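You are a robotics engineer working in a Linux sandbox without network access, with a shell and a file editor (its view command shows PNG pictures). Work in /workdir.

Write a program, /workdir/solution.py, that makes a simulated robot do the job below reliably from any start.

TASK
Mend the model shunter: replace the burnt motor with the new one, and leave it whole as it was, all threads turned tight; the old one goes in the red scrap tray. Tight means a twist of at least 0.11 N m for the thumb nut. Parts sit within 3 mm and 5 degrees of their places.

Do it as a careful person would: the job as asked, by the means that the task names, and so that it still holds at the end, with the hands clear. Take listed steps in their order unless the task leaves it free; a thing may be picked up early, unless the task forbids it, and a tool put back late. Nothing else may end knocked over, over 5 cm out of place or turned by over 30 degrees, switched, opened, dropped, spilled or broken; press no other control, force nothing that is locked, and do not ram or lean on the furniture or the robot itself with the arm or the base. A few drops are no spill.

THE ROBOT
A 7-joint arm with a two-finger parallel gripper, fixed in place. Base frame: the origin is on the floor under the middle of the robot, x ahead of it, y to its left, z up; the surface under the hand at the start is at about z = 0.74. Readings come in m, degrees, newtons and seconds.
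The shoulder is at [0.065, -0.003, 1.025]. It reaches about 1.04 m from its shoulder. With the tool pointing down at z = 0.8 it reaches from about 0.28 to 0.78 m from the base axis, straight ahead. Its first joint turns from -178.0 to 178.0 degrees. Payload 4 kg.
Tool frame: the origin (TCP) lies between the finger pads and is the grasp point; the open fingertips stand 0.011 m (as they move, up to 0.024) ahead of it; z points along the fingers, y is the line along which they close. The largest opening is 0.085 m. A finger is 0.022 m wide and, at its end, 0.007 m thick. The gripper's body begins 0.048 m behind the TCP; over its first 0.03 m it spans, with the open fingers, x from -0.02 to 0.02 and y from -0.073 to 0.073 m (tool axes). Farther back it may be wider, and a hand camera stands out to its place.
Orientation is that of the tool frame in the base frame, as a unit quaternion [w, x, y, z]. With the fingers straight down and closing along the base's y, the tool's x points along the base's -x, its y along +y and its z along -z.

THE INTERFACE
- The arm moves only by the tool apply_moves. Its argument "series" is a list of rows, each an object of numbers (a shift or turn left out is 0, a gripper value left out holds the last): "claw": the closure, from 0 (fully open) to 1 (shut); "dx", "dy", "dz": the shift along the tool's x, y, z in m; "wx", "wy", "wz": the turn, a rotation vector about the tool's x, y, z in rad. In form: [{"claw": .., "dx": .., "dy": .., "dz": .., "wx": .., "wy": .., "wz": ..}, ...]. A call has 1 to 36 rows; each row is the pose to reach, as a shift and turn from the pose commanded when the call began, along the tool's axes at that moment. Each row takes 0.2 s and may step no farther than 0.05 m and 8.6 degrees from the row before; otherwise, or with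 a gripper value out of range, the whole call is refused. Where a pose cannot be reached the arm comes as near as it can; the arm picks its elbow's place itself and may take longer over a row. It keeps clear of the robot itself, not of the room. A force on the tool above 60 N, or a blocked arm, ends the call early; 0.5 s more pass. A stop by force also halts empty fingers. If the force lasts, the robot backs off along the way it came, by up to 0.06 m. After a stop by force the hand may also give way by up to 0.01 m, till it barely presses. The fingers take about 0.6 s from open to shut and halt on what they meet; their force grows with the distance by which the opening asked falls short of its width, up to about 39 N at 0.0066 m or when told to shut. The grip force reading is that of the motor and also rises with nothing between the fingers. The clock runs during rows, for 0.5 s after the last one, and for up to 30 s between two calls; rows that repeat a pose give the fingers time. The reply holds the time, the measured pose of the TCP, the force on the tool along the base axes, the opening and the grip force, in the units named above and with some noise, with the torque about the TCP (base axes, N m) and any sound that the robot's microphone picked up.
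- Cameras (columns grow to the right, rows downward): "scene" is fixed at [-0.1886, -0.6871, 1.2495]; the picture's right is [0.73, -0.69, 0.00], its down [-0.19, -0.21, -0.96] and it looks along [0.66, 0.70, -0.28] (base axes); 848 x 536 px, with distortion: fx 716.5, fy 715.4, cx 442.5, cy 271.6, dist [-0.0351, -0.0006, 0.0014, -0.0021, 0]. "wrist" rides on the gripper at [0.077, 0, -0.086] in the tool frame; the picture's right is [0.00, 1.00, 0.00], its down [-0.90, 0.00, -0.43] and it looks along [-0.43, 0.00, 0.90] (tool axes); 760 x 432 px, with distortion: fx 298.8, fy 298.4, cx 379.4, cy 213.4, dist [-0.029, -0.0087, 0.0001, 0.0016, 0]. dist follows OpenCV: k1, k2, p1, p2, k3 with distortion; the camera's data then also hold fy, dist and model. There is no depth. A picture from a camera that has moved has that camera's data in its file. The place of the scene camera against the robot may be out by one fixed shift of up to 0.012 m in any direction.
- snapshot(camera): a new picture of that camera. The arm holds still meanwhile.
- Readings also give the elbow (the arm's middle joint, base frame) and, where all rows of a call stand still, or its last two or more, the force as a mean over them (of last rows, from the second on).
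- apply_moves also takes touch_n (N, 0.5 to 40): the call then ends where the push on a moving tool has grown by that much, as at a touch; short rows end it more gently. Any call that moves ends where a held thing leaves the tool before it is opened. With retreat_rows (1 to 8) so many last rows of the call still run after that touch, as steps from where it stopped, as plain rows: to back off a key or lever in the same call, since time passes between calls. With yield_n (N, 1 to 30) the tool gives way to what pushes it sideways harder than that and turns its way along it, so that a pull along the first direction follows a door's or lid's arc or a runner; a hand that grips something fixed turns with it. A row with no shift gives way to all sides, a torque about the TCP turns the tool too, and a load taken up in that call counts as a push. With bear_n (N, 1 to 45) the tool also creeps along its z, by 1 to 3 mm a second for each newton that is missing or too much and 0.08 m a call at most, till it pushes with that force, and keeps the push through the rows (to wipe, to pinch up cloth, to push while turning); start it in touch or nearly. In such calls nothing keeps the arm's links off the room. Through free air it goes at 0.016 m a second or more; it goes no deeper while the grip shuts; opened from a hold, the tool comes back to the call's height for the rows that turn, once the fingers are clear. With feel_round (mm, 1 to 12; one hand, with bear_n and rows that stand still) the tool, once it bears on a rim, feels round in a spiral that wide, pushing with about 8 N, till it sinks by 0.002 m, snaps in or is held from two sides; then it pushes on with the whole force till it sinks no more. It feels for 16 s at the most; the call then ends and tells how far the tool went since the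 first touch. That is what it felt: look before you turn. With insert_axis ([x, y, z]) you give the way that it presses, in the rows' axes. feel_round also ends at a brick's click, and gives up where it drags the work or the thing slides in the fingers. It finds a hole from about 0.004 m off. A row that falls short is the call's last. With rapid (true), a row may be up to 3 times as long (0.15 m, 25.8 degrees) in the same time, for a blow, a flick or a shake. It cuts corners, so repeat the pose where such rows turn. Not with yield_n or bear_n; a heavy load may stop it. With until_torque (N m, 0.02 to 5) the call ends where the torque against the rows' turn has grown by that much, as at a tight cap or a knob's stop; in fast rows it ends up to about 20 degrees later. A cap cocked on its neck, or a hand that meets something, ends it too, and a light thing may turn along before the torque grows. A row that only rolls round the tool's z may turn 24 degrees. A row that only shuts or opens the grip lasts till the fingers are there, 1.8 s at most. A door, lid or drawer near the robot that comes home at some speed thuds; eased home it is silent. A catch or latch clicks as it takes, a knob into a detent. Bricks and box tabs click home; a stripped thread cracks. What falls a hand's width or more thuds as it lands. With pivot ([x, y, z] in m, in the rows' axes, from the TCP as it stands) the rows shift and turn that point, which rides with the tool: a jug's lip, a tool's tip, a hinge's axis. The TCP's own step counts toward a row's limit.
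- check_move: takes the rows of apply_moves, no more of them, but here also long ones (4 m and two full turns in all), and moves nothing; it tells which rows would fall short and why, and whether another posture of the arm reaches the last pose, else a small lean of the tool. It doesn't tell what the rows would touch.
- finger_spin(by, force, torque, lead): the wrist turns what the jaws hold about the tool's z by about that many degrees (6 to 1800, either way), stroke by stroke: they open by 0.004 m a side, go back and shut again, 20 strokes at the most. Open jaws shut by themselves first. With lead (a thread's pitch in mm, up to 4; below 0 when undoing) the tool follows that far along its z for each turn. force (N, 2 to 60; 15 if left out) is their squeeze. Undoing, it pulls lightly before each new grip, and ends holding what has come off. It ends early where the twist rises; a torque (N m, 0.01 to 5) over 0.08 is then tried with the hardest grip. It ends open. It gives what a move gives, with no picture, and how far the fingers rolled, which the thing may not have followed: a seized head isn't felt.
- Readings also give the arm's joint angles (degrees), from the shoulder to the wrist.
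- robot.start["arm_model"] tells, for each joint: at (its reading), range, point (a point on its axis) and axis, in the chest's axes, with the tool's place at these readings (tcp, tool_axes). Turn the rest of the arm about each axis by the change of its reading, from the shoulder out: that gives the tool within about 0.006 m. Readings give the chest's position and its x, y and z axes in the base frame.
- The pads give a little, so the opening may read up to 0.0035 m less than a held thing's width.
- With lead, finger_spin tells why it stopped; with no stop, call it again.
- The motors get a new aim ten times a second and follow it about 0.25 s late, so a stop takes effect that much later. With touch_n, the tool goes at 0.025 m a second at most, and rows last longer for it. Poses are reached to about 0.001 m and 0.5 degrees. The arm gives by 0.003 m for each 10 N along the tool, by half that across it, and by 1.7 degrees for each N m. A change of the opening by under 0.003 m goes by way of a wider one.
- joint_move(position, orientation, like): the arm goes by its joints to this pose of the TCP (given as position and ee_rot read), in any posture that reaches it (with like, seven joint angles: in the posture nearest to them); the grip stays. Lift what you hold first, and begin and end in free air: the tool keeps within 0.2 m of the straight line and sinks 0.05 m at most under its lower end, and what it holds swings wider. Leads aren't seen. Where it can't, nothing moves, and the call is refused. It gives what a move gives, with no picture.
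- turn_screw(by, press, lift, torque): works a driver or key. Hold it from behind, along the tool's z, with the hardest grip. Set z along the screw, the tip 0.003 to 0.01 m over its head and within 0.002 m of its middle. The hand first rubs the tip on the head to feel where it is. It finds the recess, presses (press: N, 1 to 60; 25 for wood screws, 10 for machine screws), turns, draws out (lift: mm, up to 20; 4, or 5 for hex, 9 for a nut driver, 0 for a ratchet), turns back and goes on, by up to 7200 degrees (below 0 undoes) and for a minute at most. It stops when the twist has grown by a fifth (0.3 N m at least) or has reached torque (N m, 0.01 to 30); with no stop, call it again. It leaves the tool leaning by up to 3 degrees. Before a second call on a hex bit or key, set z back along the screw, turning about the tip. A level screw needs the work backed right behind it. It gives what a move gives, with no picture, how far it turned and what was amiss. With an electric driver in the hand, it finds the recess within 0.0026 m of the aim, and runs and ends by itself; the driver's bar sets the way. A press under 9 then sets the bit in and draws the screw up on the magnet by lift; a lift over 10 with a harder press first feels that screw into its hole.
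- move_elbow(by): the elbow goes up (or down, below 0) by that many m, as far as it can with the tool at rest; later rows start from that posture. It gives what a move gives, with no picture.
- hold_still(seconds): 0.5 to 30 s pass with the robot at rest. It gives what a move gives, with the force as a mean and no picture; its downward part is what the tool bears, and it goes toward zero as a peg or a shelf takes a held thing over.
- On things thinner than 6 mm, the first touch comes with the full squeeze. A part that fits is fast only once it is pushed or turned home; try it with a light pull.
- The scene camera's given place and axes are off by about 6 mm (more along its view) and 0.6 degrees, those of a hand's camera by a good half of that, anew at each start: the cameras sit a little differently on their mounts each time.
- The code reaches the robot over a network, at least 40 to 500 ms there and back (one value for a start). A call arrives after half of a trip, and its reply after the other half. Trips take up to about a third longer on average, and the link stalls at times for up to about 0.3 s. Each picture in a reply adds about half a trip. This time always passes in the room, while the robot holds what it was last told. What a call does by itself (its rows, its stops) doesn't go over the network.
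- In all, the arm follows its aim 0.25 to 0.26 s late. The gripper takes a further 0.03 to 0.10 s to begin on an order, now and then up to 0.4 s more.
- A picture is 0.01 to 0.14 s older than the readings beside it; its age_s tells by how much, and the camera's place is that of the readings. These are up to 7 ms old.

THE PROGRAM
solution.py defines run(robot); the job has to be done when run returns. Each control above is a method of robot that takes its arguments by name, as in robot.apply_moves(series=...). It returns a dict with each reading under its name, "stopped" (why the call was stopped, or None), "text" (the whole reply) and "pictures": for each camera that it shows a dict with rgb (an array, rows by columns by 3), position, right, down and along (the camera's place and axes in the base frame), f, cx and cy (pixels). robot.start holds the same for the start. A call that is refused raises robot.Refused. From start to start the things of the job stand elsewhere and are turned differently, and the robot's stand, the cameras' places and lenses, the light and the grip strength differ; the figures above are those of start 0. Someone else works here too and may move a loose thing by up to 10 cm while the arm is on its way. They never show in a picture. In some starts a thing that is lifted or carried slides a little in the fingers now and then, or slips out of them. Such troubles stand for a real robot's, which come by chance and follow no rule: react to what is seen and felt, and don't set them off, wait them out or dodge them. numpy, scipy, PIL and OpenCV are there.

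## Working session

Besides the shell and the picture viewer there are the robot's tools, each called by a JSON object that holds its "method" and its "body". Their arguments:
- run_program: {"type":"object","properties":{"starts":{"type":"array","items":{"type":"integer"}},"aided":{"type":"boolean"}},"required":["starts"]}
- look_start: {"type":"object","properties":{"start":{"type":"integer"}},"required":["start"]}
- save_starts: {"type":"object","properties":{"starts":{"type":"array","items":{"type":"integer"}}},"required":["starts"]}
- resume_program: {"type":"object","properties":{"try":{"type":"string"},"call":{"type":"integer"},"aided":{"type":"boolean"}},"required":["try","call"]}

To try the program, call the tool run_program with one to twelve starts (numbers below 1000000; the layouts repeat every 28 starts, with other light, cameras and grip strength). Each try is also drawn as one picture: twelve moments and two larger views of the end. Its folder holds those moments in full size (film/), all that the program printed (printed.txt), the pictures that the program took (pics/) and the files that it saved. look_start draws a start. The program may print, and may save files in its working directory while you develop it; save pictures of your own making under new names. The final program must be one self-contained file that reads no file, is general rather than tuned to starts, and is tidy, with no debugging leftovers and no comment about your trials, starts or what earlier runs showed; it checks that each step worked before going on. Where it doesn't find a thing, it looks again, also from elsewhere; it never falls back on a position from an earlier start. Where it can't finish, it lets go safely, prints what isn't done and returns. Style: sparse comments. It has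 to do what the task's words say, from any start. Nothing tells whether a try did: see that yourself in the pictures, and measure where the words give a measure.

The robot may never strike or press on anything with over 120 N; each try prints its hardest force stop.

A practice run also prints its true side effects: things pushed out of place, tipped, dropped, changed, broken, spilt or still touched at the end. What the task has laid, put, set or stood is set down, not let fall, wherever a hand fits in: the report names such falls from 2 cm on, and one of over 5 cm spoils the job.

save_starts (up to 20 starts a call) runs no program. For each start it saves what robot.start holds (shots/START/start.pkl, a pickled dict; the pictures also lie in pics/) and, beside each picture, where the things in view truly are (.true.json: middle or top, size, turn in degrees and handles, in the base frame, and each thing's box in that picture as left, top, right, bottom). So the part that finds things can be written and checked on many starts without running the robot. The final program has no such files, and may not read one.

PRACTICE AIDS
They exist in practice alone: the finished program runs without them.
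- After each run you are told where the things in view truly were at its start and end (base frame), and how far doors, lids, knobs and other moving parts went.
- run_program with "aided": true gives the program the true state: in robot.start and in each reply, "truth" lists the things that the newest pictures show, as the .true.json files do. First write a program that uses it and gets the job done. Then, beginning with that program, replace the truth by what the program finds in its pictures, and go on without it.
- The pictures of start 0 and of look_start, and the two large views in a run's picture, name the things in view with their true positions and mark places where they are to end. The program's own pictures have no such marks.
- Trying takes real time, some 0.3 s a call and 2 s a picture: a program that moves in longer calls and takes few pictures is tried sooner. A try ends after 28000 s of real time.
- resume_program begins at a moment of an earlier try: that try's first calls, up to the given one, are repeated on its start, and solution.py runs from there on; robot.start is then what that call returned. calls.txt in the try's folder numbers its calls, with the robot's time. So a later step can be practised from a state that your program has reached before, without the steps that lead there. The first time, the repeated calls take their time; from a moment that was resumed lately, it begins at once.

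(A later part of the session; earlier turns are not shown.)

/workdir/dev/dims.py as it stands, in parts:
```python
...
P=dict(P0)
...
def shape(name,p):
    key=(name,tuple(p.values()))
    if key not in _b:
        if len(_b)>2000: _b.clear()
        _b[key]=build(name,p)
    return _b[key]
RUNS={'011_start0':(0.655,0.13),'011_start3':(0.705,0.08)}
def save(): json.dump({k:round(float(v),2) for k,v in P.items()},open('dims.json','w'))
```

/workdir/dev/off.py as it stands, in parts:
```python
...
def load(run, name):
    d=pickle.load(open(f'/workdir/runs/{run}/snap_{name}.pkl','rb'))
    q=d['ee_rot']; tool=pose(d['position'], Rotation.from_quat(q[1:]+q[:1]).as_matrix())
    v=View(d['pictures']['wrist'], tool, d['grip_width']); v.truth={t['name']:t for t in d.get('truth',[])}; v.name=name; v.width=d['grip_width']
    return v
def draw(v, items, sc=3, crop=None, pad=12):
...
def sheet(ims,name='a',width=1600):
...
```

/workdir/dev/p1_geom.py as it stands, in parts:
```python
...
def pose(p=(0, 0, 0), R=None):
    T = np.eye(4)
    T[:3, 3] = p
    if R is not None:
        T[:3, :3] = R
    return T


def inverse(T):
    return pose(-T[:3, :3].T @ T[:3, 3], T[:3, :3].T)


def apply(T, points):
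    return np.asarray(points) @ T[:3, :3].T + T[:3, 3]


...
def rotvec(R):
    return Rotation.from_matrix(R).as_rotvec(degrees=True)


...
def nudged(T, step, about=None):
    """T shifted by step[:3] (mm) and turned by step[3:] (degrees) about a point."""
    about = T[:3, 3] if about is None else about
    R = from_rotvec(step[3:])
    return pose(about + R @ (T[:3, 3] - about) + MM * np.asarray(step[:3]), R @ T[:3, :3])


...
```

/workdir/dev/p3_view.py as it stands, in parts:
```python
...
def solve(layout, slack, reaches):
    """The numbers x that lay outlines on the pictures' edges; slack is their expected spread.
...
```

```bash
cd /workdir/dev; cat base.py e7.py off.py dims.py f2.py; cat dims.json; cat mk.sh tile.py
```

```text
import math, pickle, json
import numpy as np
import cv2
from scipy.spatial.transform import Rotation as Rot

OPEN = 0.085

def quat_to_mat(q):
    return Rot.from_quat([q[1], q[2], q[3], q[0]]).as_matrix()

def down(yaw=0.0, lean=0.0):
    """Tool pointing down; yaw 0 closes along y with the camera on the robot's side."""
    return Rot.from_euler('z', yaw, degrees=True).as_matrix() @ np.diag([-1.0, 1.0, -1.0]) @ Rot.from_euler('y', lean, degrees=True).as_matrix()

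class Arm:
    def __init__(s, robot):
        s.r = robot
        s.last = robot.start
        s.p = np.array(robot.start['position'], float)
        s.R = quat_to_mat(robot.start['ee_rot'])
        s.n = 0
    @property
    def pos(s): return np.array(s.last['position'])
    @property
    def rot(s): return quat_to_mat(s.last['ee_rot'])
    def sync(s):
        s.p, s.R = s.pos, s.rot
    def log(s, tag=''):
        l = s.last
        print(f"[{tag}] t={l['time']} p={l['position']} e={np.round((s.pos-s.p)*1000,1).tolist()} r={np.round(np.degrees(Rot.from_matrix(s.rot@s.R.T).as_rotvec()),1).tolist()} F={l['force']} T={l['ft_torque']} w={l['grip_width']} gf={l['gripper_force']} j={[round(x) for x in l['joint angles']]} {(l['stopped'] or '')[:50]}", 
              [x[:90] for x in l['text'].split('\n') if not x.startswith('stop') and x.split(':')[0] not in ("joints allow a turn about the tool's z of",'time','position','ee_rot','force','ft_torque','grip_width','gripper_force','joint angles','elbow','chest position','chest axes','truth')])
    def row(s, p, R, width=None):
        d = s.R.T @ (p - s.p); w = Rot.from_matrix(s.R.T @ R).as_rotvec()
        r = dict(dx=d[0], dy=d[1], dz=d[2], wx=w[0], wy=w[1], wz=w[2])
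        if width is not None: r['claw'] = min(1, max(0, 1 - width / OPEN))
        return {k: float(v) for k, v in r.items()}
    def go(s, p=None, R=None, width=None, step=0.04, turn=8.0, hold=0, tag='go', **kw):
        p = s.p.copy() if p is None else np.array(p, float); R = s.R if R is None else R
        w = Rot.from_matrix(s.R.T @ R).as_rotvec()
        n = max(1, math.ceil(np.linalg.norm(p - s.p) / step), math.ceil(np.degrees(np.linalg.norm(w)) / turn))
        p0, R0 = s.p.copy(), s.R.copy()
        path = [(p0 + (p - p0) * i / n, R0 @ Rot.from_rotvec(w * i / n).as_matrix()) for i in range(1, n + 1)] + [(p, R)] * hold
        while path:
            part, path = path[:36], path[36:]
            s.last = s.r.apply_moves(series=[s.row(a, b, width) for a, b in part], **kw)
            s.p, s.R = part[-1]
            s.log(tag)
            if s.last['stopped'] or 'out of reach' in s.last['text']:
                s.sync(); break
        return s.last
    def roll(s, deg, dz=0.0, width=None, per=23.0, tag='roll', **kw):
        n = math.ceil(abs(deg) / per)
        rows = [dict(wz=float(-np.radians(deg) * i / n), dz=float(-dz * i / n)) for i in range(1, n + 1)]
        if width is not None:
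            for r in rows: r['claw'] = 1 - width / OPEN
        s.last = s.r.apply_moves(series=rows, **kw)
        s.p = s.p + s.R @ np.array([0, 0, -dz]); s.R = s.R @ Rot.from_euler('z', -deg, degrees=True).as_matrix()
        s.log(tag)
        if s.last['stopped'] or 'out of reach' in s.last['text']: s.sync()
    def upright(s):
        j = s.last['joint angles']; p = s.pos
        yaw = np.degrees(np.arctan2(-s.R[1,0], -s.R[0,0])); 
        az = np.degrees(np.arctan2(p[1], p[0]-0.06))
        j7 = 180 + yaw - az
        j7 = (j7 + 180) % 360 - 180
        q = Rot.from_matrix(s.R).as_quat()
        s.last = s.r.joint_move(position=[float(x) for x in s.p], orientation=[float(q[3]), float(q[0]), float(q[1]), float(q[2])], like=[az, 45, 0, 65, 0, 70, j7])
        s.log('upright')
    def fine(s, p, R=None, tol=0.0003):
        p = np.array(p, float); R = s.R if R is None else R
        s.go(p, R, step=0.02)
        for k in range(3):
            e = p - s.pos
            if np.linalg.norm(e) < tol or np.linalg.norm(e) > 0.003: break
            s.go(s.p + e, R @ s.rot.T @ s.R, tag='fine')
    def grip(s, width, n=1):
        s.last = s.r.apply_moves(series=[{'claw': float(min(1, max(0, 1 - width / OPEN)))}] * n)
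        s.log('grip')
        return s.last['grip_width']
    def snap(s, cam='wrist', name=None):
        got = s.r.snapshot(camera=cam)
        pic = got['pictures'][cam]
        s.n += 1
        pickle.dump({**s.last, **got}, open(f'snap_{name or s.n}.pkl', 'wb'))
        for t in [t for t in got.get('truth', []) if any(w in t['name'] for w in getattr(s,'watch',[]))]: print('   TRUTH', name or s.n, t['name'], t.get('centre', t.get('top')), t['size'], t['yaw'], t.get('tilt'), t.get('foot_top_z'), {k:v for k,v in t.items() if k not in ('name','centre','top','size','yaw','tilt','foot_top_z')})
        return pic
    def aim(s, target, dist, yaw=0.0, lean=0.0):
        R = down(yaw, lean)
        along = R @ np.array([-0.43, 0, 0.903])
        p = np.array(target) - along * dist - R @ np.array([0.077, 0, -0.086])
        return p, R
import time
def run(robot):
    t0=time.time()
    a = Arm(robot)
    a.watch=[]
    T={}
    def see(name):
        got=robot.snapshot(camera='wrist')
        pickle.dump({**a.last, **got}, open(f'snap_{name}.pkl', 'wb'))
        for t in got['truth']: T[t['name']]=t
    def c(n): return np.array(T[n].get('centre', T[n].get('top')))
    for t in robot.start['truth']: T[t['name']]=t
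    cx, cy = c('shunter cab')[0], c('shunter cab')[1]-0.061
    D=down(-90)
    print(robot.start['joint angles'])
    a.go([0.55, cy-0.05, 1.08], down(0)); see('ov0')
    a.go([cx-0.03, cy, 0.95], down(0)); see('c0')
    a.go([cx-0.05, cy, 0.92], down(0,-20)); see('c1')
    a.go([cx, cy+0.03, 0.95], D); a.upright(); see('c2')
    a.go([cx, cy+0.09, 0.93], down(-90,-20)); see('c3')
    a.go([cx-0.01, cy, 0.96], down(-180)); see('c4')
    a.go([cx, cy-0.06, 0.95], down(-270)); see('c5')
    a.go([cx, cy-0.12, 0.92], down(-270,-20)); see('c6')
    a.go([cx, cy, 0.95], down(-180)); a.go(a.p, D); a.upright()
    m=c('new motor'); a.go([m[0], m[1], 0.95]); see('mot0'); m=c('new motor'); a.go([m[0], m[1], 0.90]); see('mot1')
    a.go([m[0], m[1], 0.95])
    def put(nm,x,y,z,w,h):
        a.go([a.p[0],a.p[1],h], D); a.go([x,y,h]); see(nm+'_air'); a.go([x,y,z+0.008])
        if a.last['grip_width']<0.01: print('LOST',nm); see(nm+'_lost')
        a.go([x,y,z-0.008], touch_n=2.5, step=0.002, tag='touch'); see(nm+'_set'); a.grip(w); a.go([x,y,z+0.05], step=0.02); see(nm+'_T0'); a.go([x,y,h], width=OPEN); see(nm+'_T1')
        print('PARK',nm,x,y,{k:(v['centre'],v['yaw'],v['tilt']) for k,v in T.items() if nm[:3] in k})
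    def take(nm,y,z,w,h,force=12):
        a.go([cx,cy+y,h],width=w); see(nm+'_0')
        a.fine([cx,cy+y,z],tol=0.0005); see(nm+'_1'); a.grip(0); see(nm+'_2')
        a.go(a.p+[0,0,0.016], step=0.002, touch_n=force, tag='pull')
        if a.last['stopped']: raise SystemExit('stuck')
    take('cab',0.066,0.840,OPEN,0.95); put('cab',cx-0.16,cy+0.25,0.788,OPEN,0.94)
    take('bon',-0.029,0.835,0.065,0.94); put('bon',cx-0.28,cy+0.10,0.783,0.065,0.94)
    a.go([cx,cy+0.016,0.93]); a.upright(); see('in0')
    z=0.854; total=0; off=False
    a.go([cx,cy+0.016,0.88], width=0.04); see('in1')
    a.roll(-60, per=8)
    a.fine([cx,cy+0.016,z],tol=0.0005); p0=a.p.copy()
    for i in range(22):
        a.grip(0); R0=a.rot; z0=a.pos[2]
        late = total>1900
        a.roll(120, dz=0.0003+(0.002 if late else 0), per=[8,12,12,15,15,20,20,24][min(i,7)], until_torque=0.35 if i==0 else 0.12, tag='turn')
        d=np.degrees(Rot.from_matrix(a.rot@R0.T).as_rotvec()[2]); total+=d
        print('TOTAL',total, a.pos[2]-z0)
        if late:
            see(f'nut_e{i}'); print(T['thumb nut'])
            a.go(a.p+[0,0,0.008], step=0.002, touch_n=3, tag='pull')
            if not a.last['stopped'] and a.pos[2]-z0>0.006: off=True; break
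        a.grip(0.04)
        a.go(p0+[0,0,total/360e3], down(-150), turn=8) if late else a.roll(-d, per=[8,12,12,15,15,20,20,24][min(i,7)])
    if not off: return
    see('nut_2'); put('nut',cx-0.13,cy-0.04,0.7645,0.045,0.89)
    take('wei',0,0.8425,0.045,0.89,5); put('wei',cx-0.13,cy+0.08,0.7655,0.045,0.89)
    take('cir',-0.025,0.835,0.045,0.89,5); put('cir',cx-0.22,cy-0.09,0.7645,0.045,0.89)
    take('bur',-0.034,0.824,0.04,0.89,5); put('bur',cx-0.30,cy-0.09,0.772,0.04,0.89)
    a.go([cx,cy-0.01,0.89]); see('bare0'); a.go([cx,cy-0.02,0.865]); see('bare1')
    a.go([cx-0.02,cy-0.02,0.88],down(0,-10)); see('bare2'); a.go([cx-0.05,cy-0.02,0.85],down(0,-30)); see('bare3')
    a.go([cx,cy,0.92],D); a.go([cx,cy,0.90],down(-180)); see('bare4'); a.go([cx,cy-0.03,0.88],down(-270)); see('bare5')
    a.go([cx,cy,0.95],down(-180)); a.go(a.p,D)
    for nm,k,h in (('nut','thumb nut',0.83),('wei','ballast weight',0.83),('cir','circuit board',0.84),('bur','burnt motor',0.84),('bon','long bonnet',0.89),('cab','shunter cab',0.89)):
        p=c(k); a.go([p[0],p[1],0.93]); a.go([p[0],p[1],h+0.02],down(-30)); see(nm+'_S0'); a.go([p[0],p[1],h+0.03],down(-130)); a.go([p[0],p[1],h+0.03],down(-210)); see(nm+'_S1'); a.go([p[0],p[1],0.93],D)
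    print('real',time.time()-t0)
import pickle, glob, os, sys, time
D='/workdir/dev/'
for f in ('p0_head.py','p1_geom.py','p2_models.py','p3_view.py'): exec(open(D+f).read())
np.set_printoptions(precision=2, suppress=True, linewidth=170)
def load(run, name):
    d=pickle.load(open(f'/workdir/runs/{run}/snap_{name}.pkl','rb'))
    q=d['ee_rot']; tool=pose(d['position'], Rotation.from_quat(q[1:]+q[:1]).as_matrix())
    v=View(d['pictures']['wrist'], tool, d['grip_width']); v.truth={t['name']:t for t in d.get('truth',[])}; v.name=name; v.width=d['grip_width']
    return v
def draw(v, items, sc=3, crop=None, pad=12):
    im=cv2.resize(v.rgb[:,:,::-1].clip(0,255).astype(np.uint8),None,fx=sc,fy=sc,interpolation=cv2.INTER_CUBIC)
    allp=[]
    for k,(s,T) in enumerate(items):
        ids,px,n,L=v.outline(s,T,[o for j,o in enumerate(items) if j!=k]); allp.append(px)
        for p in px: cv2.circle(im,tuple(int(round(c*16)) for c in (p+0.5)*sc-0.5),12,[(0,255,0),(255,0,255),(0,255,255),(255,255,0)][k%4],-1,cv2.LINE_AA,4)
    if crop is None:
        p=np.vstack(allp); crop=[*np.maximum(p.min(0)-pad,0).astype(int),*(p.max(0)+pad).astype(int)]
    return im[int(crop[1]*sc):int(crop[3]*sc),int(crop[0]*sc):int(crop[2]*sc)][::-1,::-1]
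def sheet(ims,name='a',width=1600):
    rows=[];cur=[];w=0
    for im in ims:
        if cur and w+im.shape[1]>width: rows.append(cur);cur=[];w=0
        cur.append(im);w+=im.shape[1]
    rows.append(cur)
    H=sum(max(i.shape[0] for i in r) for r in rows); W=max(sum(i.shape[1] for i in r) for r in rows)
    out=np.zeros((H,W,3),np.uint8);y=0
    for r in rows:
        x=0
        for i in r: out[y:y+i.shape[0],x:x+i.shape[1]]=i;x+=i.shape[1]
        y+=max(i.shape[0] for i in r)
    cv2.imwrite(f'/workdir/v/{name}.png',out)
def ortho(v,T,axis,at,a,b,sc=6,gamma=0.7):
    """plane axis=at in frame T; horizontal range a, vertical range b (mm); a,b are (axis index, lo, hi)"""
    A=np.arange(a[1],a[2],1/sc);B=np.arange(b[2],b[1],-1/sc)
    P=np.zeros((len(B),len(A),3));P[...,axis]=at;P[...,a[0]]=A[None];P[...,b[0]]=B[:,None]
    px=v.project(apply(T,P.reshape(-1,3)*MM)).reshape(len(B),len(A),2)
    im=(255*(v.colours(px).clip(0,255)/255)**gamma)[:,:,::-1].astype(np.uint8).copy()
    for t in range(int(np.ceil(a[1]/10))*10,int(a[2]),10):
        x=int((t-a[1])*sc); im[::6,x]=(255,255,0); cv2.putText(im,str(t),(x+1,10),0,0.35,(0,255,255))
    for t in range(int(np.ceil(b[1]/10))*10,int(b[2]),10):
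        y=min(int((b[2]-t)*sc),im.shape[0]-1); im[y,::6]=(255,255,0); cv2.putText(im,str(t),(0,y-1),0,0.35,(0,255,255))
    return im
exec(open('off.py').read())
import json
_f=facets; _cache=[]
def facets(points):
    for p,r in reversed(_cache):
        if p.shape==points.shape and np.abs(p-points).max()<0.01: return r
    r=_f(points); _cache.append((points.copy(),r)); del _cache[:-300]; return r
P0=dict(ch=12,cr=1.5,cx=55,cy=140, sb0=28.5,sb1=42,sby0=63,sby1=85,sbz=36, ebx=11,eby1=118,ebz=44,
 dx=28,dy=100,dz0=48,dz=52, px=13.5,py0=-62,py1=-11,pz=57,pw=2.2, gy=-3,gr=5.5,gz=55, pr=5.5,sy=16,sr=3,st=98,ny=-72,nr=2.7,nt=80,ph=72,
 kx=27,ky0=37,ky1=94,kz=120,rx=28,ry0=35,ry1=95,rt=126.5, yx=24.5,yz0=55,yz1=88, wx0=4,wx1=22,wz0=94,wz1=112, sw0=48,sw1=84,swz0=93,swz1=112,
 bx=20,by0=-94,by1=36,bz=106,br=3,chy=-69,chr=3.5,cht=115.5,gx=16,gz0=57,gz1=99,
 nutr=13,nuth=3.3,nutz=100,wex=14,wey=30,wez=88,weh=3.5,wehy=-16,
 bdx=15,bdy0=-78.5,bdy1=28.5,bdz=77,bh=3.5,cpx=11,cpy0=-60,cpy1=-36,cpz=84,pgr=2.7,pgz=84,
 mx=10,my0=-54,my1=-14,mr=3,kx2=9.5,ky2=-58,kr2=2,wr=3.7,wy0=-10,wy1=4)
P=dict(P0)
if os.path.exists('dims.json'): P.update(json.load(open('dims.json')))
class N(dict): __getattr__=dict.__getitem__
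def mirror(pts,sx,sy): return pts*[sx,sy,1]
def build(name,p):
    p=N(p)
    if name=='cradle':
        return Shape([box(p.cx,p.cy,(0,p.ch),p.cr)],blind=[mirror(box((p.sb0-4,p.sb1+2),(p.sby0-1,p.sby1+1),(p.ch,p.sbz+2)),a,b) for a in(-1,1) for b in(-1,1)]+[mirror(box(p.ebx+1,(100,p.eby1+1),(p.ch,p.ebz+1)),1,b) for b in(-1,1)],spacing=5)
    if name=='chassis':
        return Shape([box(p.dx,p.dy,(p.dz0,p.dz)), box(p.px,(p.py0,p.py1),(p.dz,p.pz)), post(0,p.gy,(p.dz,p.gr),(p.gz,p.gr)),
            post(0,p.sy,(p.dz,p.pr),(p.ph,p.pr)),post(0,p.ny,(p.dz,p.pr),(p.ph,p.pr)),
            post(0,p.sy,(p.ph,p.sr),(p.st-2,p.sr),(p.st,p.sr-1)),post(0,p.ny,(p.ph,p.nr),(p.nt-3,p.nr),(p.nt,p.nr-1.2))],
            marks=[(panel(2,p.pz,p.px-p.pw,(p.py0+p.pw,p.py1-p.pw)),(0,0,1))],
            blind=[box(26,(38,93),(52,58)),box(25,110.5,(20,47.5))],spacing=3)
    if name=='cab':
        a=np.linspace(-1,1,9); roof=np.array([[p.rx*t,y,p.kz+(p.rt-p.kz)*(1-t*t)] for t in a for y in(p.ry0,p.ry1)])
        return Shape([box(p.kx,(p.ky0,p.ky1),(52,p.kz)),roof],
            marks=[(panel(1,p.ky1,p.yx,(p.yz0,p.yz1)),(0,1,0))]+[(panel(1,p.ky1,(s*p.wx0,s*p.wx1),(p.wz0,p.wz1)),(0,1,0)) for s in(-1,1)]+[(panel(0,s*p.kx,(p.sw0,p.sw1),(p.swz0,p.swz1)),(s,0,0)) for s in(-1,1)],
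            blind=[box(21,(26.5,37),(105,112))],spacing=3)
    if name=='bonnet':
        return Shape([box(p.bx,(p.by0,p.by1),(52,p.bz),p.br),post(0,p.chy,(p.bz,p.chr),(p.cht,p.chr))],marks=[(panel(1,p.by0,p.gx,(p.gz0,p.gz1)),(0,-1,0))],spacing=3)
    if name=='nut': return Shape([post(0,16,(88,p.nutr),(p.nutz,p.nutr),sides=24)],marks=[(ring(0,16,p.nutz,p.nuth),(0,0,1))])
    if name=='weight': return Shape([box(p.wex,p.wey,(77,p.wez))],marks=[(ring(0,y,p.wez,p.weh),(0,0,1)) for y in(16,p.wehy)])
    if name=='board': return Shape([box(p.bdx,(p.bdy0,p.bdy1),(72,p.bdz)),box(p.cpx,(p.cpy0,p.cpy1),(p.bdz,p.cpz)),post(0,p.wehy,(p.bdz,p.pgr),(p.pgz-2,p.pgr),(p.pgz,p.pgr-1))],marks=[(ring(0,y,p.bdz,p.bh),(0,0,1)) for y in(p.sy,p.ny)])
    if name=='motor': return Shape([box(p.mx,(p.my0,p.my1),(62-p.mx,62+p.mx),p.mr),box(p.kx2,(p.ky2,p.my0),(62-p.kx2,62+p.kx2),min(p.kr2,1.9)),post(0,62,(p.wy0,p.wr),(p.wy1,p.wr))[:,[0,2,1]]])
_b={}
def shape(name,p):
    key=(name,tuple(p.values()))
    if key not in _b:
        if len(_b)>2000: _b.clear()
        _b[key]=build(name,p)
    return _b[key]
RUNS={'011_start0':(0.655,0.13),'011_start3':(0.705,0.08)}
def save(): json.dump({k:round(float(v),2) for k,v in P.items()},open('dims.json','w'))
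exec(open('dims.py').read())
groups=[]
for run,c in RUNS.items():
    groups+=[(run,[load(run,f'c{i}') for i in range(7)],['cradle','chassis','cab','bonnet']),(run,[load(run,f'bare{i}') for i in range(6)],['cradle','chassis'])]
keys='ch cr cx cy dx dy dz0 px py0 py1 pz pw gy gr gz pr sy sr st ny nr nt kx ky0 ky1 kz rx ry0 ry1 rt yx yz0 yz1 wx0 wx1 wz0 wz1 sw0 sw1 swz0 swz1 bx by0 by1 bz br chy chr cht gx gz0 gz1'.split()
runs=list(RUNS)
st=pickle.load(open('st.pkl','rb')) if os.path.exists('st.pkl') else dict(M=[np.eye(4)]*2,T=[[pose([*RUNS[g[0]],0.74])]*2 for g in groups])
def unpack(x):
    M=[nudged(st['M'][i],x[6*i:6*i+6]) for i in range(2)]
    T=[[nudged(st['T'][g][k],[*x[12+6*g+3*k:12+6*g+3*k+2],0,0,0,x[12+6*g+3*k+2]]) for k in range(2)] for g in range(4)]
    p=dict(P); p.update({k:P[k]+d for k,d in zip(keys,x[36:])})
    return M,T,p
def layout(x):
    M,T,p=unpack(x); out=[]
    for g,(run,vs,names) in enumerate(groups):
        it=[(shape(n,p),T[g][0 if n=='cradle' else 1]) for n in names]
        for v in vs:
            for k,(s,t) in enumerate(it): out.append((v,v.stated@M[runs.index(run)],s,t,it[:k]+it[k+1:]))
    return out
for ds,reach in ((0,[12,8,6]),(1,[6,4,3,2,2])) if not os.path.exists('st.pkl') else ((1,[3,2,2]),):
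    x=solve(layout,[4,4,4,.5,.5,.5]*2+[1,1,.5]*8+[ds*(0.1 if k in('cx','cy') else 2) for k in keys],reach)
    M,T,p=unpack(x); st=dict(M=M,T=T); P.update(p)
pickle.dump(st,open('st.pkl','wb')); save()
for m in M: print(m[:3,3]/MM,rotvec(m[:3,:3]))
for g in T: print([(t[:2,3]/MM,round(rotvec(t[:3,:3])[2],2)) for t in g])
print({k:round(float(P[k]),1) for k in keys})
L=layout(np.zeros(len(x)))
ims=[]
for g,ids in ((0,[1,3,6]),(1,[1,3])):
    for i in ids:
        v=groups[g][1][i]; ims.append(draw(v,[(shape(n,P),T[g][0 if n=='cradle' else 1]) for n in groups[g][2]],2.2))
sheet(ims)
{"ch": 15.04, "cr": 3.09, "cx": 55.01, "cy": 140.08, "sb0": 28.5, "sb1": 42.0, "sby0": 63.0, "sby1": 85.0, "sbz": 36.0, "ebx": 11.0, "eby1": 118.0, "ebz": 44.0, "dx": 27.81, "dy": 99.9, "dz0": 47.67, "dz": 52.0, "px": 12.85, "py0": -61.15, "py1": -11.72, "pz": 56.54, "pw": 1.98, "gy": -3.16, "gr": 5.2, "gz": 55.85, "pr": 5.73, "sy": 16.11, "sr": 2.97, "st": 98.65, "ny": -70.15, "nr": 2.8, "nt": 80.92, "ph": 72.0, "kx": 27.41, "ky0": 36.73, "ky1": 91.79, "kz": 120.09, "rx": 27.98, "ry0": 34.37, "ry1": 94.74, "rt": 126.91, "yx": 24.46, "yz0": 55.0, "yz1": 87.21, "wx0": 4.07, "wx1": 22.17, "wz0": 87.42, "wz1": 111.23, "sw0": 46.67, "sw1": 82.6, "swz0": 92.62, "swz1": 112.58, "bx": 20.13, "by0": -93.75, "by1": 33.19, "bz": 104.15, "br": 0.86, "chy": -68.15, "chr": 3.41, "cht": 115.47, "gx": 15.33, "gz0": 56.22, "gz1": 98.57, "nutr": 13.0, "nuth": 3.3, "nutz": 100.0, "wex": 14.0, "wey": 30.0, "wez": 88.0, "weh": 3.5, "wehy": -16.0, "bdx": 15.0, "bdy0": -78.5, "bdy1": 28.5, "bdz": 77.0, "bh": 3.5, "cpx": 11.0, "cpy0": -60.0, "cpy1": -36.0, "cpz": 84.0, "pgr": 2.7, "pgz": 84.0, "mx": 10.0, "my0": -54.0, "my1": -14.0, "mr": 3.0, "kx2": 9.5, "ky2": -58.0, "kr2": 2.0, "wr": 3.7, "wy0": -10.0, "wy1": 4.0}#!/bin/sh
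cd /workdir/dev; cat "$@" > ../solution.py
import sys, pickle, numpy as np, cv2
# tile.py out cols scale [rot] files...  (file:x0,y0,x1,y1 crops)
out, cols, sc = sys.argv[1], int(sys.argv[2]), float(sys.argv[3])
fs = sys.argv[4:]; rot = False
if fs[0] == 'rot': rot = True; fs = fs[1:]
ims = []
for f in fs:
    crop = None
    if ':' in f: f, c = f.split(':'); crop = list(map(int, c.split(',')))
    if f.endswith('.pkl'):
        d = pickle.load(open(f, 'rb')); im = list(d['pictures'].values())[-1]['rgb'][:, :, ::-1]
    else: im = cv2.imread(f)
    if crop: im = im[crop[1]:crop[3], crop[0]:crop[2]]
    if rot: im = im[::-1, ::-1]
    im = cv2.resize(np.ascontiguousarray(im), None, fx=sc, fy=sc, interpolation=cv2.INTER_CUBIC if sc >= 1 else cv2.INTER_AREA)
    ims.append(im)
h = max(i.shape[0] for i in ims); w = max(i.shape[1] for i in ims)
W = np.zeros((h * ((len(ims) + cols - 1) // cols), w * cols, 3), np.uint8)
for k, im in enumerate(ims): W[(k // cols) * h:(k // cols) * h + im.shape[0], (k % cols) * w:(k % cols) * w + im.shape[1]] = im
cv2.imwrite('/workdir/v/' + out + '.png', W)
```

```bash
cd /workdir/dev; R=../runs/011_start0; ls $R | head -120 | tr '\n' ' '; python3 tile.py a 2 1.0 rot $R/snap_ov0.pkl $R/snap_c2.pkl $R/snap_in0.pkl $R/snap_bare0.pkl $R/snap_mot0.pkl $R/snap_bare5.pkl
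```

```text
calls.txt film film.png pics printed.txt snap_bare0.pkl snap_bare1.pkl snap_bare2.pkl snap_bare3.pkl snap_bare4.pkl snap_bare5.pkl snap_bon_0.pkl snap_bon_1.pkl snap_bon_2.pkl snap_bon_S0.pkl snap_bon_S1.pkl snap_bon_T0.pkl snap_bon_T1.pkl snap_bon_air.pkl snap_bon_set.pkl snap_bur_0.pkl snap_bur_1.pkl snap_bur_2.pkl snap_bur_S0.pkl snap_bur_S1.pkl snap_bur_T0.pkl snap_bur_T1.pkl snap_bur_air.pkl snap_bur_set.pkl snap_c0.pkl snap_c1.pkl snap_c2.pkl snap_c3.pkl snap_c4.pkl snap_c5.pkl snap_c6.pkl snap_cab_0.pkl snap_cab_1.pkl snap_cab_2.pkl snap_cab_S0.pkl snap_cab_S1.pkl snap_cab_T0.pkl snap_cab_T1.pkl snap_cab_air.pkl snap_cab_set.pkl snap_cir_0.pkl snap_cir_1.pkl snap_cir_2.pkl snap_cir_S0.pkl snap_cir_S1.pkl snap_cir_T0.pkl snap_cir_T1.pkl snap_cir_air.pkl snap_cir_set.pkl snap_in0.pkl snap_in1.pkl snap_mot0.pkl snap_mot1.pkl snap_nut_2.pkl snap_nut_S0.pkl snap_nut_S1.pkl snap_nut_T0.pkl snap_nut_T1.pkl snap_nut_air.pkl snap_nut_e16.pkl snap_nut_e17.pkl snap_nut_set.pkl snap_ov0.pkl snap_wei_0.pkl snap_wei_1.pkl snap_wei_2.pkl snap_wei_S0.pkl snap_wei_S1.pkl snap_wei_T0.pkl snap_wei_T1.pkl snap_wei_air.pkl snap_wei_set.pkl solution.py 
```

View /workdir/v/a.png

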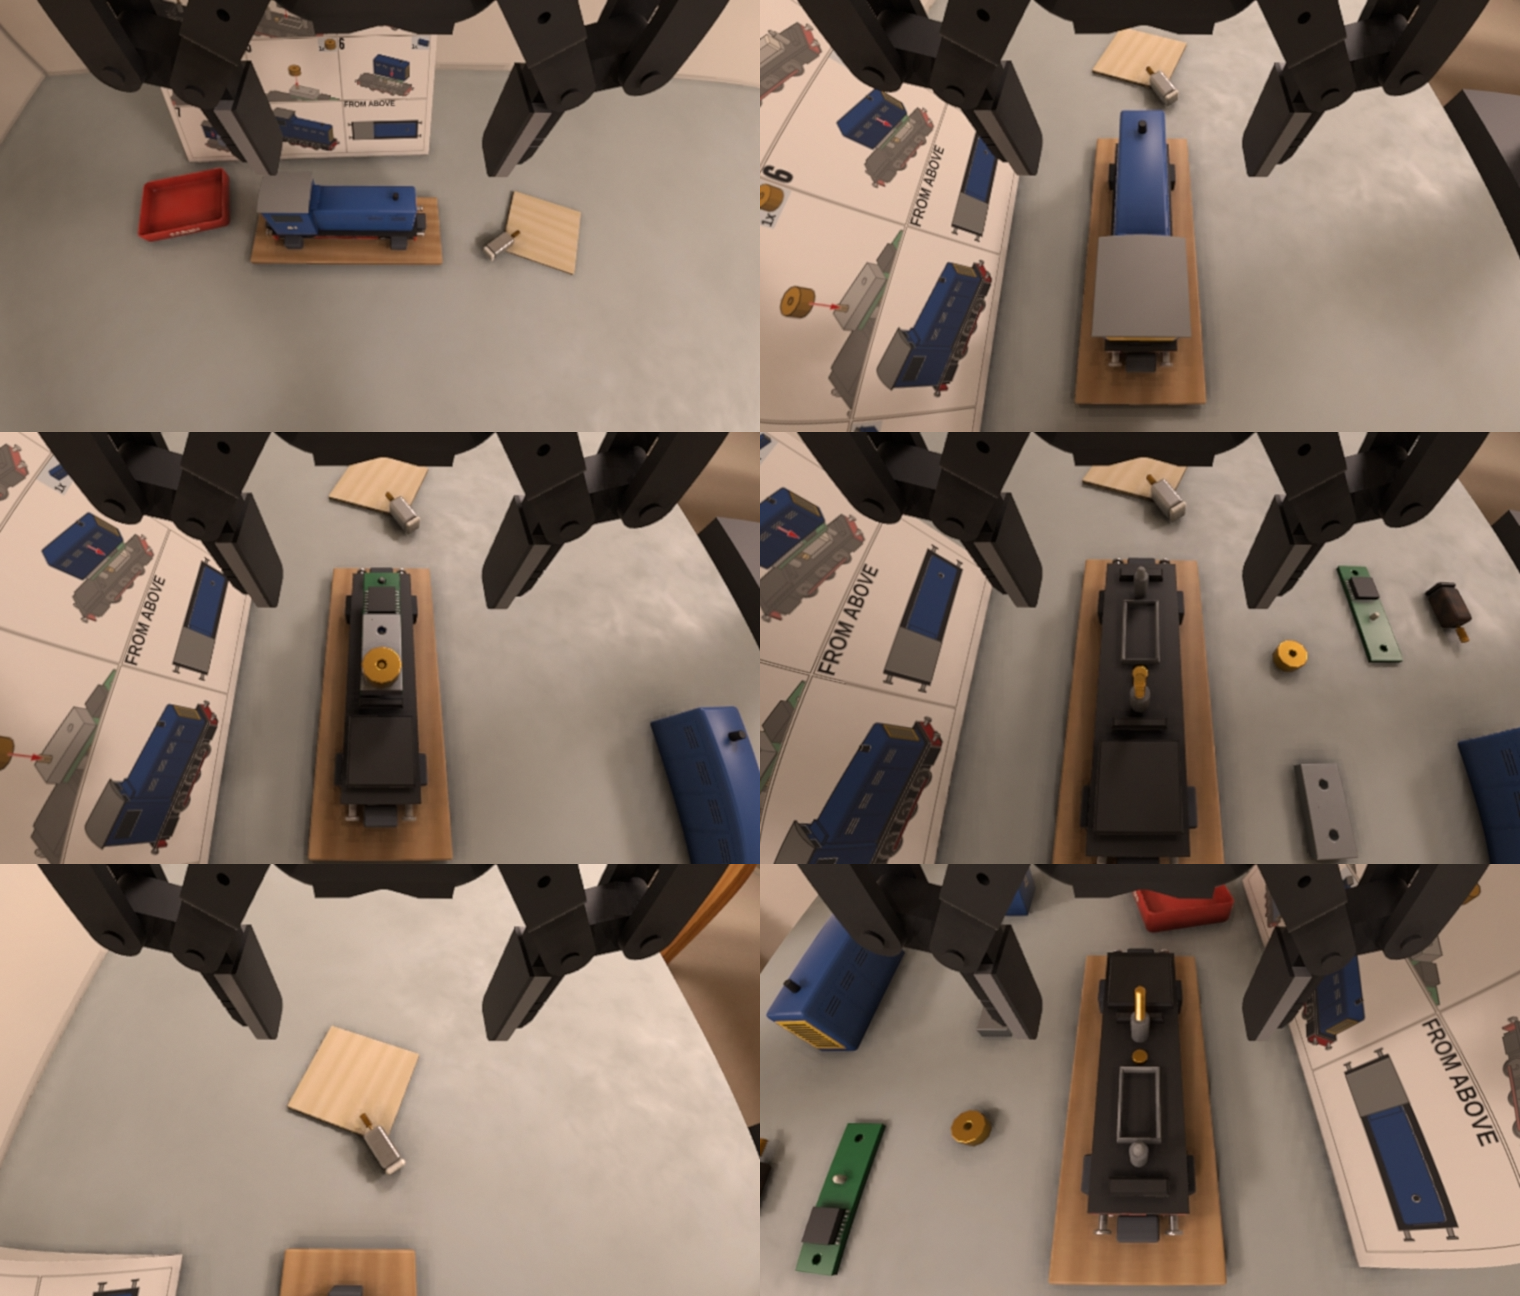

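```bash
cd /workdir/dev; R=../runs/011_start0; C=200,0,560,432; python3 tile.py a 6 0.72 rot $(for n in cab bon nut wei cir bur; do echo $R/snap_${n}_2.pkl:$C; done) $(for n in cab bon nut wei cir bur; do echo $R/snap_${n}_air.pkl:$C; done) $(for n in cab bon nut wei cir bur; do echo $R/snap_${n}_T0.pkl:$C; done) $(for n in cab bon nut wei cir bur; do echo $R/snap_${n}_S0.pkl:$C; done); python3 -c "
import pickle
d=pickle.load(open('$R/snap_bare0.pkl','rb'))
for t in d['truth']: print(t)
"
```

```text
{'name': 'new motor', 'centre': [0.631, -0.103, 0.756], 'size': [0.062, 0.02, 0.02], 'yaw': 124.0, 'tilt': 14, 'foot_top_z': [0.74, 0.772]}
{'name': 'circuit board', 'centre': [0.436, 0.04, 0.746], 'size': [0.107, 0.03, 0.012], 'yaw': -90.0, 'tilt': 0, 'foot_top_z': [0.74, 0.752]}
{'name': 'ballast weight', 'centre': [0.523, 0.209, 0.745], 'size': [0.06, 0.028, 0.011], 'yaw': -90.0, 'tilt': 0, 'foot_top_z': [0.74, 0.751]}
{'name': 'long bonnet', 'centre': [0.375, 0.228, 0.772], 'size': [0.13, 0.04, 0.064], 'yaw': -90.0, 'tilt': 0, 'foot_top_z': [0.74, 0.803]}
{'name': 'thumb nut', 'centre': [0.526, 0.09, 0.746], 'size': [0.026, 0.026, 0.012], 'yaw': -142.0, 'tilt': 0, 'foot_top_z': [0.74, 0.752]}
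{'name': 'shunter cab', 'centre': [0.495, 0.374, 0.777], 'size': [0.068, 0.056, 0.074], 'yaw': -90.0, 'tilt': 0, 'foot_top_z': [0.74, 0.814]}
{'name': 'burnt motor', 'centre': [0.355, 0.045, 0.75], 'size': [0.062, 0.02, 0.02], 'yaw': -90.0, 'tilt': 0, 'foot_top_z': [0.74, 0.76]}
{'name': 'red scrap tray', 'top': [0.695, 0.392, 0.744], 'size': [0.12, 0.09], 'yaw': -76.0}
{'name': 'shunter chassis', 'centre': [0.655, 0.129, 0.798], 'size': [0.221, 0.056, 0.08], 'yaw': -90.0, 'tilt': 0, 'foot_top_z': [0.758, 0.838]}
{'name': 'service cradle', 'centre': [0.655, 0.13, 0.762], 'size': [0.28, 0.11, 0.044], 'yaw': -90.0, 'tilt': 0, 'foot_top_z': [0.74, 0.784]}
{'name': 'shunter leaflet', 'centre': [0.888, 0.211, 0.873], 'size': [0.42, 0.193, 0.265], 'yaw': -88.0, 'tilt': 0, 'foot_top_z': [0.74, 1.005]}
{'name': 'scrap tray', 'centre': [0.695, 0.392, 0.752], 'size': [0.13, 0.1, 0.025], 'yaw': -76.0, 'tilt': 0, 'foot_top_z': [0.74, 0.765]}
{'name': 'spares board', 'centre': [0.657, -0.174, 0.743], 'size': [0.11, 0.11, 0.006], 'yaw': -111.0, 'tilt': 0, 'foot_top_z': [0.74, 0.746]}
```

View /workdir/v/a.png

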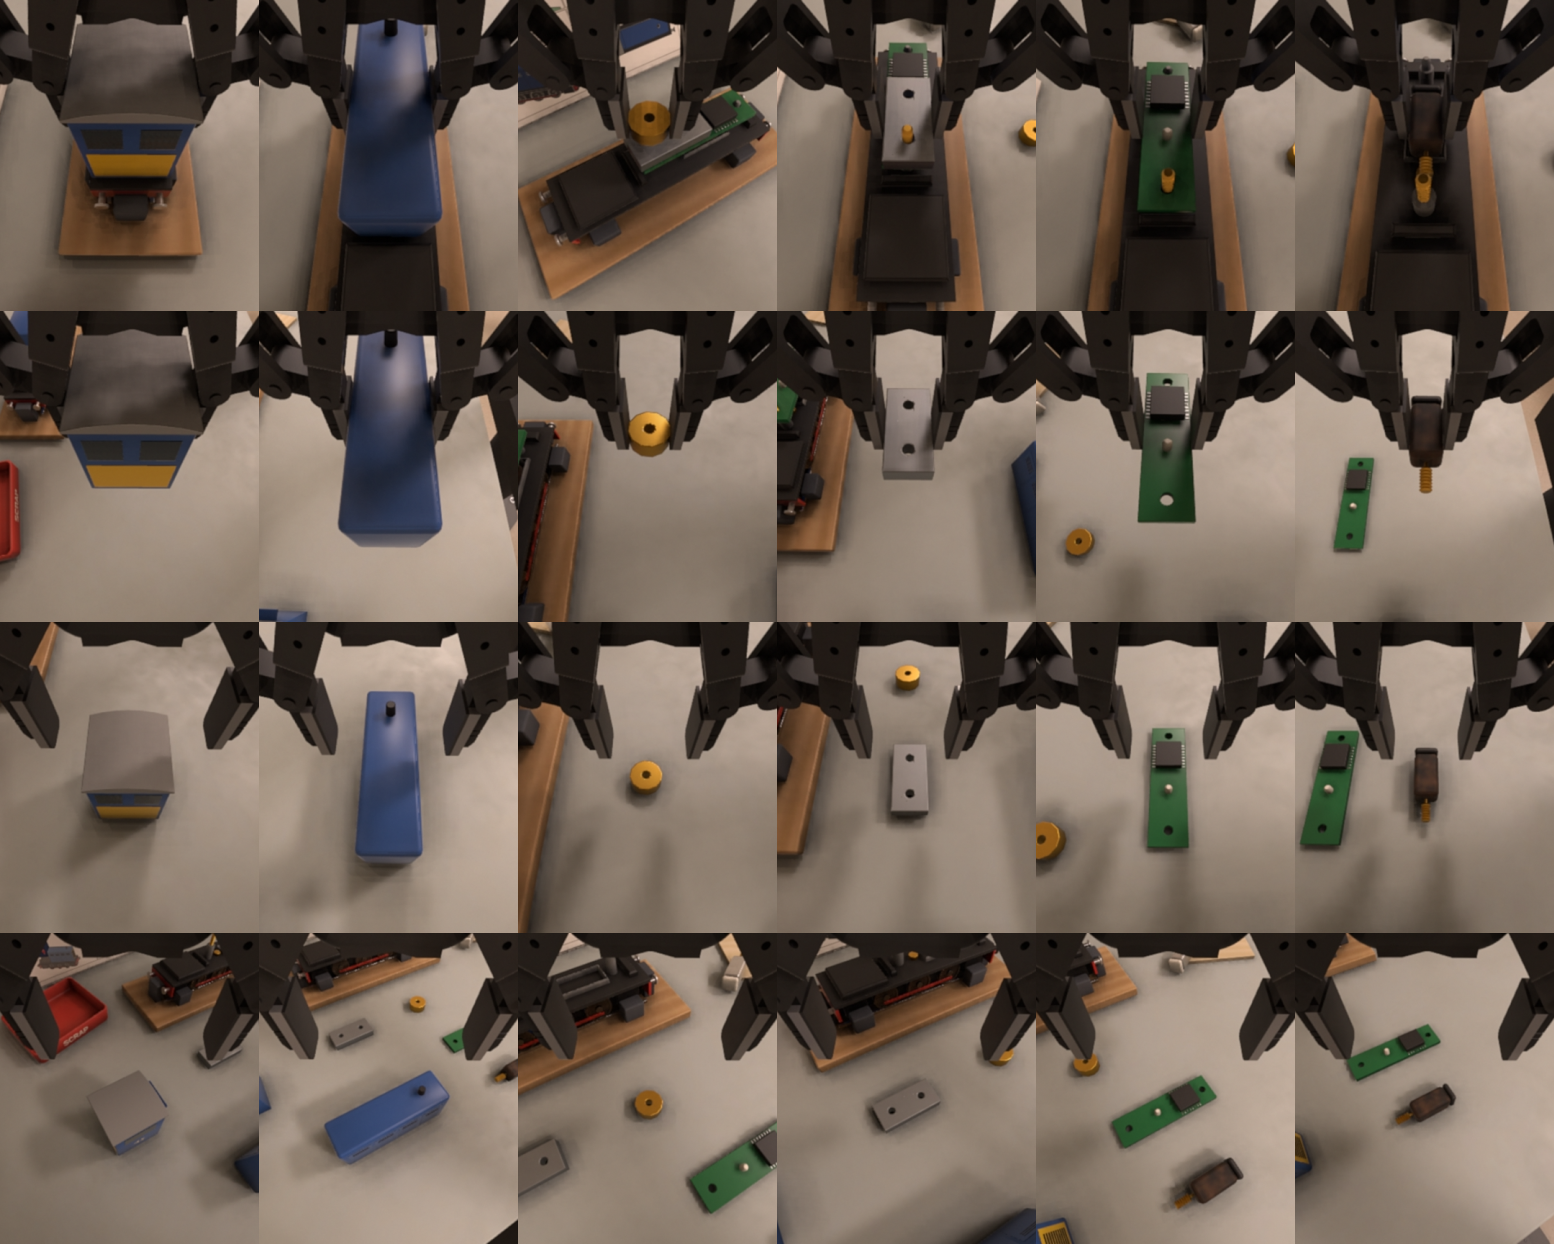

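```bash
cd /workdir/dev; cat > f4.py <<'E'
exec(open('dims.py').read())
st=pickle.load(open('st.pkl','rb')); runs=list(RUNS)
INFO={'nut':('nut','thumb nut',16,88,'nutr nuth nutz'),'weight':('wei','ballast weight',0,77,'wex wey wez weh wehy'),
'board':('cir','circuit board',-25,72,'bdx bdy0 bdy1 bdz bh cpx cpy0 cpy1 cpz pgr pgz'),'motor':('bur','burnt motor',-27,52,'mx my0 my1 mr kx2 ky2 wr wy0 wy1'),
'bonnet':('bon','long bonnet',-29,52,'bx by0 by1 bz br chy chr cht gx gz0 gz1'),'cab':('cab','shunter cab',61,52,'kx ky0 ky1 kz rx ry0 ry1 rt yx yz0 yz1 wx0 wx1 wz0 wz1 sw0 sw1 swz0 swz1')}
name=sys.argv[1]; tag,tn,yc,zb,keys=INFO[name]; keys=keys.split()
for a in sys.argv[2:]: k,v=a.split('='); P[k]=float(v)
G=[]
for r,run in enumerate(runs):
    vs=[load(run,f'{tag}_{s}') for s in ('T0','T1','S0','S1')]
    c=vs[0].truth[tn]['centre']; Tc=st['T'][2*r+1][1]
    G.append(dict(r=r,vs=vs,T=pose([c[0],c[1]-yc*MM,0.74-zb*MM]),slack=[3,3,0,0,0,0 if name=='nut' else 2],about=vec(0,yc,zb)*MM,other=[]))
    v=load(run,f'{tag}_air'); c=v.truth[tn]['centre']; z0=v.truth[tn]['foot_top_z'][0]
    G.append(dict(r=r,vs=[v],T=pose([c[0],c[1]-yc*MM,z0-zb*MM]),slack=[2,2,.3,1,.3,0 if name=='nut' else 1],about=vec(0,yc,zb)*MM,other=[]))
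    if name in('nut',): vs=[load(run,'in0'),load(run,'in1')]
    else: vs=[load(run,f'{tag}_0'),load(run,f'{tag}_1')]
    G.append(dict(r=r,vs=vs,T=Tc,slack=[1,1,0,0,0,0 if name=='nut' else .5],about=vec(0,yc,zb)*MM,other=[] if name in('cab','bonnet') else ['chassis']))
def unpack(x):
    T=[nudged(g['T'],x[6*i:6*i+6],apply(g['T'],g['about'])) for i,g in enumerate(G)]
    p=dict(P); p.update({k:P[k]+d for k,d in zip(keys,x[6*len(G):])}); return T,p
def layout(x):
    T,p=unpack(x); s=shape(name,p)
    return [(v,v.stated@st['M'][g['r']],s,t,[(shape(o,P),t) for o in g['other']]) for g,t in zip(G,T) for v in g['vs']]
for ds,reach in ((0,[8,5,3]),(1,[5,4,3,2,2])):
    x=solve(layout,sum([g['slack'] for g in G],[])+[ds*2]*len(keys),reach)
    T,p=unpack(x); P.update(p)
    for g,t in zip(G,T): g['T']=t
print({k:round(float(P[k]),1) for k in keys})
for g in G[2::3]: d=inverse(st['T'][2*g['r']+1][1])@g['T']; print('in place vs bare chassis',d[:3,3]/MM,rotvec(d[:3,:3]))
save()
layout(np.zeros(len(x)))
sheet([draw(v,[(shape(name,P),g['T'])],4 if name not in('cab','bonnet','board') else 2.5) for g in G[:3] for v in g['vs']],name)
E
for n in nut weight board motor; do python3 f4.py $n; done; python3 f4.py bonnet by1=36 br=3 bz=105; python3 f4.py cab wz0=93; python3 tile.py a 1 1 ../v/nut.png ../v/weight.png;  python3 tile.py b 1 1 ../v/board.png ../v/motor.png
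```

```text
{'nutr': 12.7, 'nuth': 3.4, 'nutz': 100.1}
in place vs bare chassis [-0.3   0.48  0.  ] [0. 0. 0.]
in place vs bare chassis [-0.36  0.33  0.  ] [0. 0. 0.]
{'wex': 14.0, 'wey': 30.1, 'wez': 88.5, 'weh': 3.5, 'wehy': -16.0}
in place vs bare chassis [0.04 0.51 0.  ] [0.   0.   0.17]
in place vs bare chassis [-0.08 -0.43  0.  ] [0.   0.   0.29]
{'bdx': 15.1, 'bdy0': -78.9, 'bdy1': 28.5, 'bdz': 76.9, 'bh': 3.4, 'cpx': 11.1, 'cpy0': -59.5, 'cpy1': -36.1, 'cpz': 83.5, 'pgr': 2.8, 'pgz': 84.4}
in place vs bare chassis [0.09 0.11 0.  ] [0.   0.   0.17]
in place vs bare chassis [-0.18 -0.27  0.  ] [0.  0.  0.2]
{'mx': 9.9, 'my0': -54.5, 'my1': -14.0, 'mr': 3.5, 'kx2': 9.7, 'ky2': -57.7, 'wr': 3.4, 'wy0': -9.1, 'wy1': 4.0}
in place vs bare chassis [0.22 2.53 0.  ] [ 0.   0.  -0.1]
in place vs bare chassis [-0.06  0.49  0.  ] [0.   0.   0.08]
{'bx': 19.9, 'by0': -93.9, 'by1': 36.3, 'bz': 106.1, 'br': 3.5, 'chy': -67.9, 'chr': 3.5, 'cht': 115.8, 'gx': 15.3, 'gz0': 56.2, 'gz1': 98.6}
in place vs bare chassis [-0.02  0.3   0.  ] [0.   0.   0.11]
in place vs bare chassis [0.11 0.26 0.  ] [ 0.    0.   -0.28]
{'kx': 28.2, 'ky0': 39.1, 'ky1': 91.3, 'kz': 121.3, 'rx': 28.2, 'ry0': 34.7, 'ry1': 95.1, 'rt': 127.8, 'yx': 24.7, 'yz0': 52.4, 'yz1': 86.3, 'wx0': 4.1, 'wx1': 22.4, 'wz0': 92.7, 'wz1': 111.1, 'sw0': 46.6, 'sw1': 82.6, 'swz0': 93.3, 'swz1': 119.9}
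in place vs bare chassis [-0.37  0.57  0.  ] [ 0.    0.   -0.18]
in place vs bare chassis [-0.46  0.88  0.  ] [ 0.    0.   -0.15]
```

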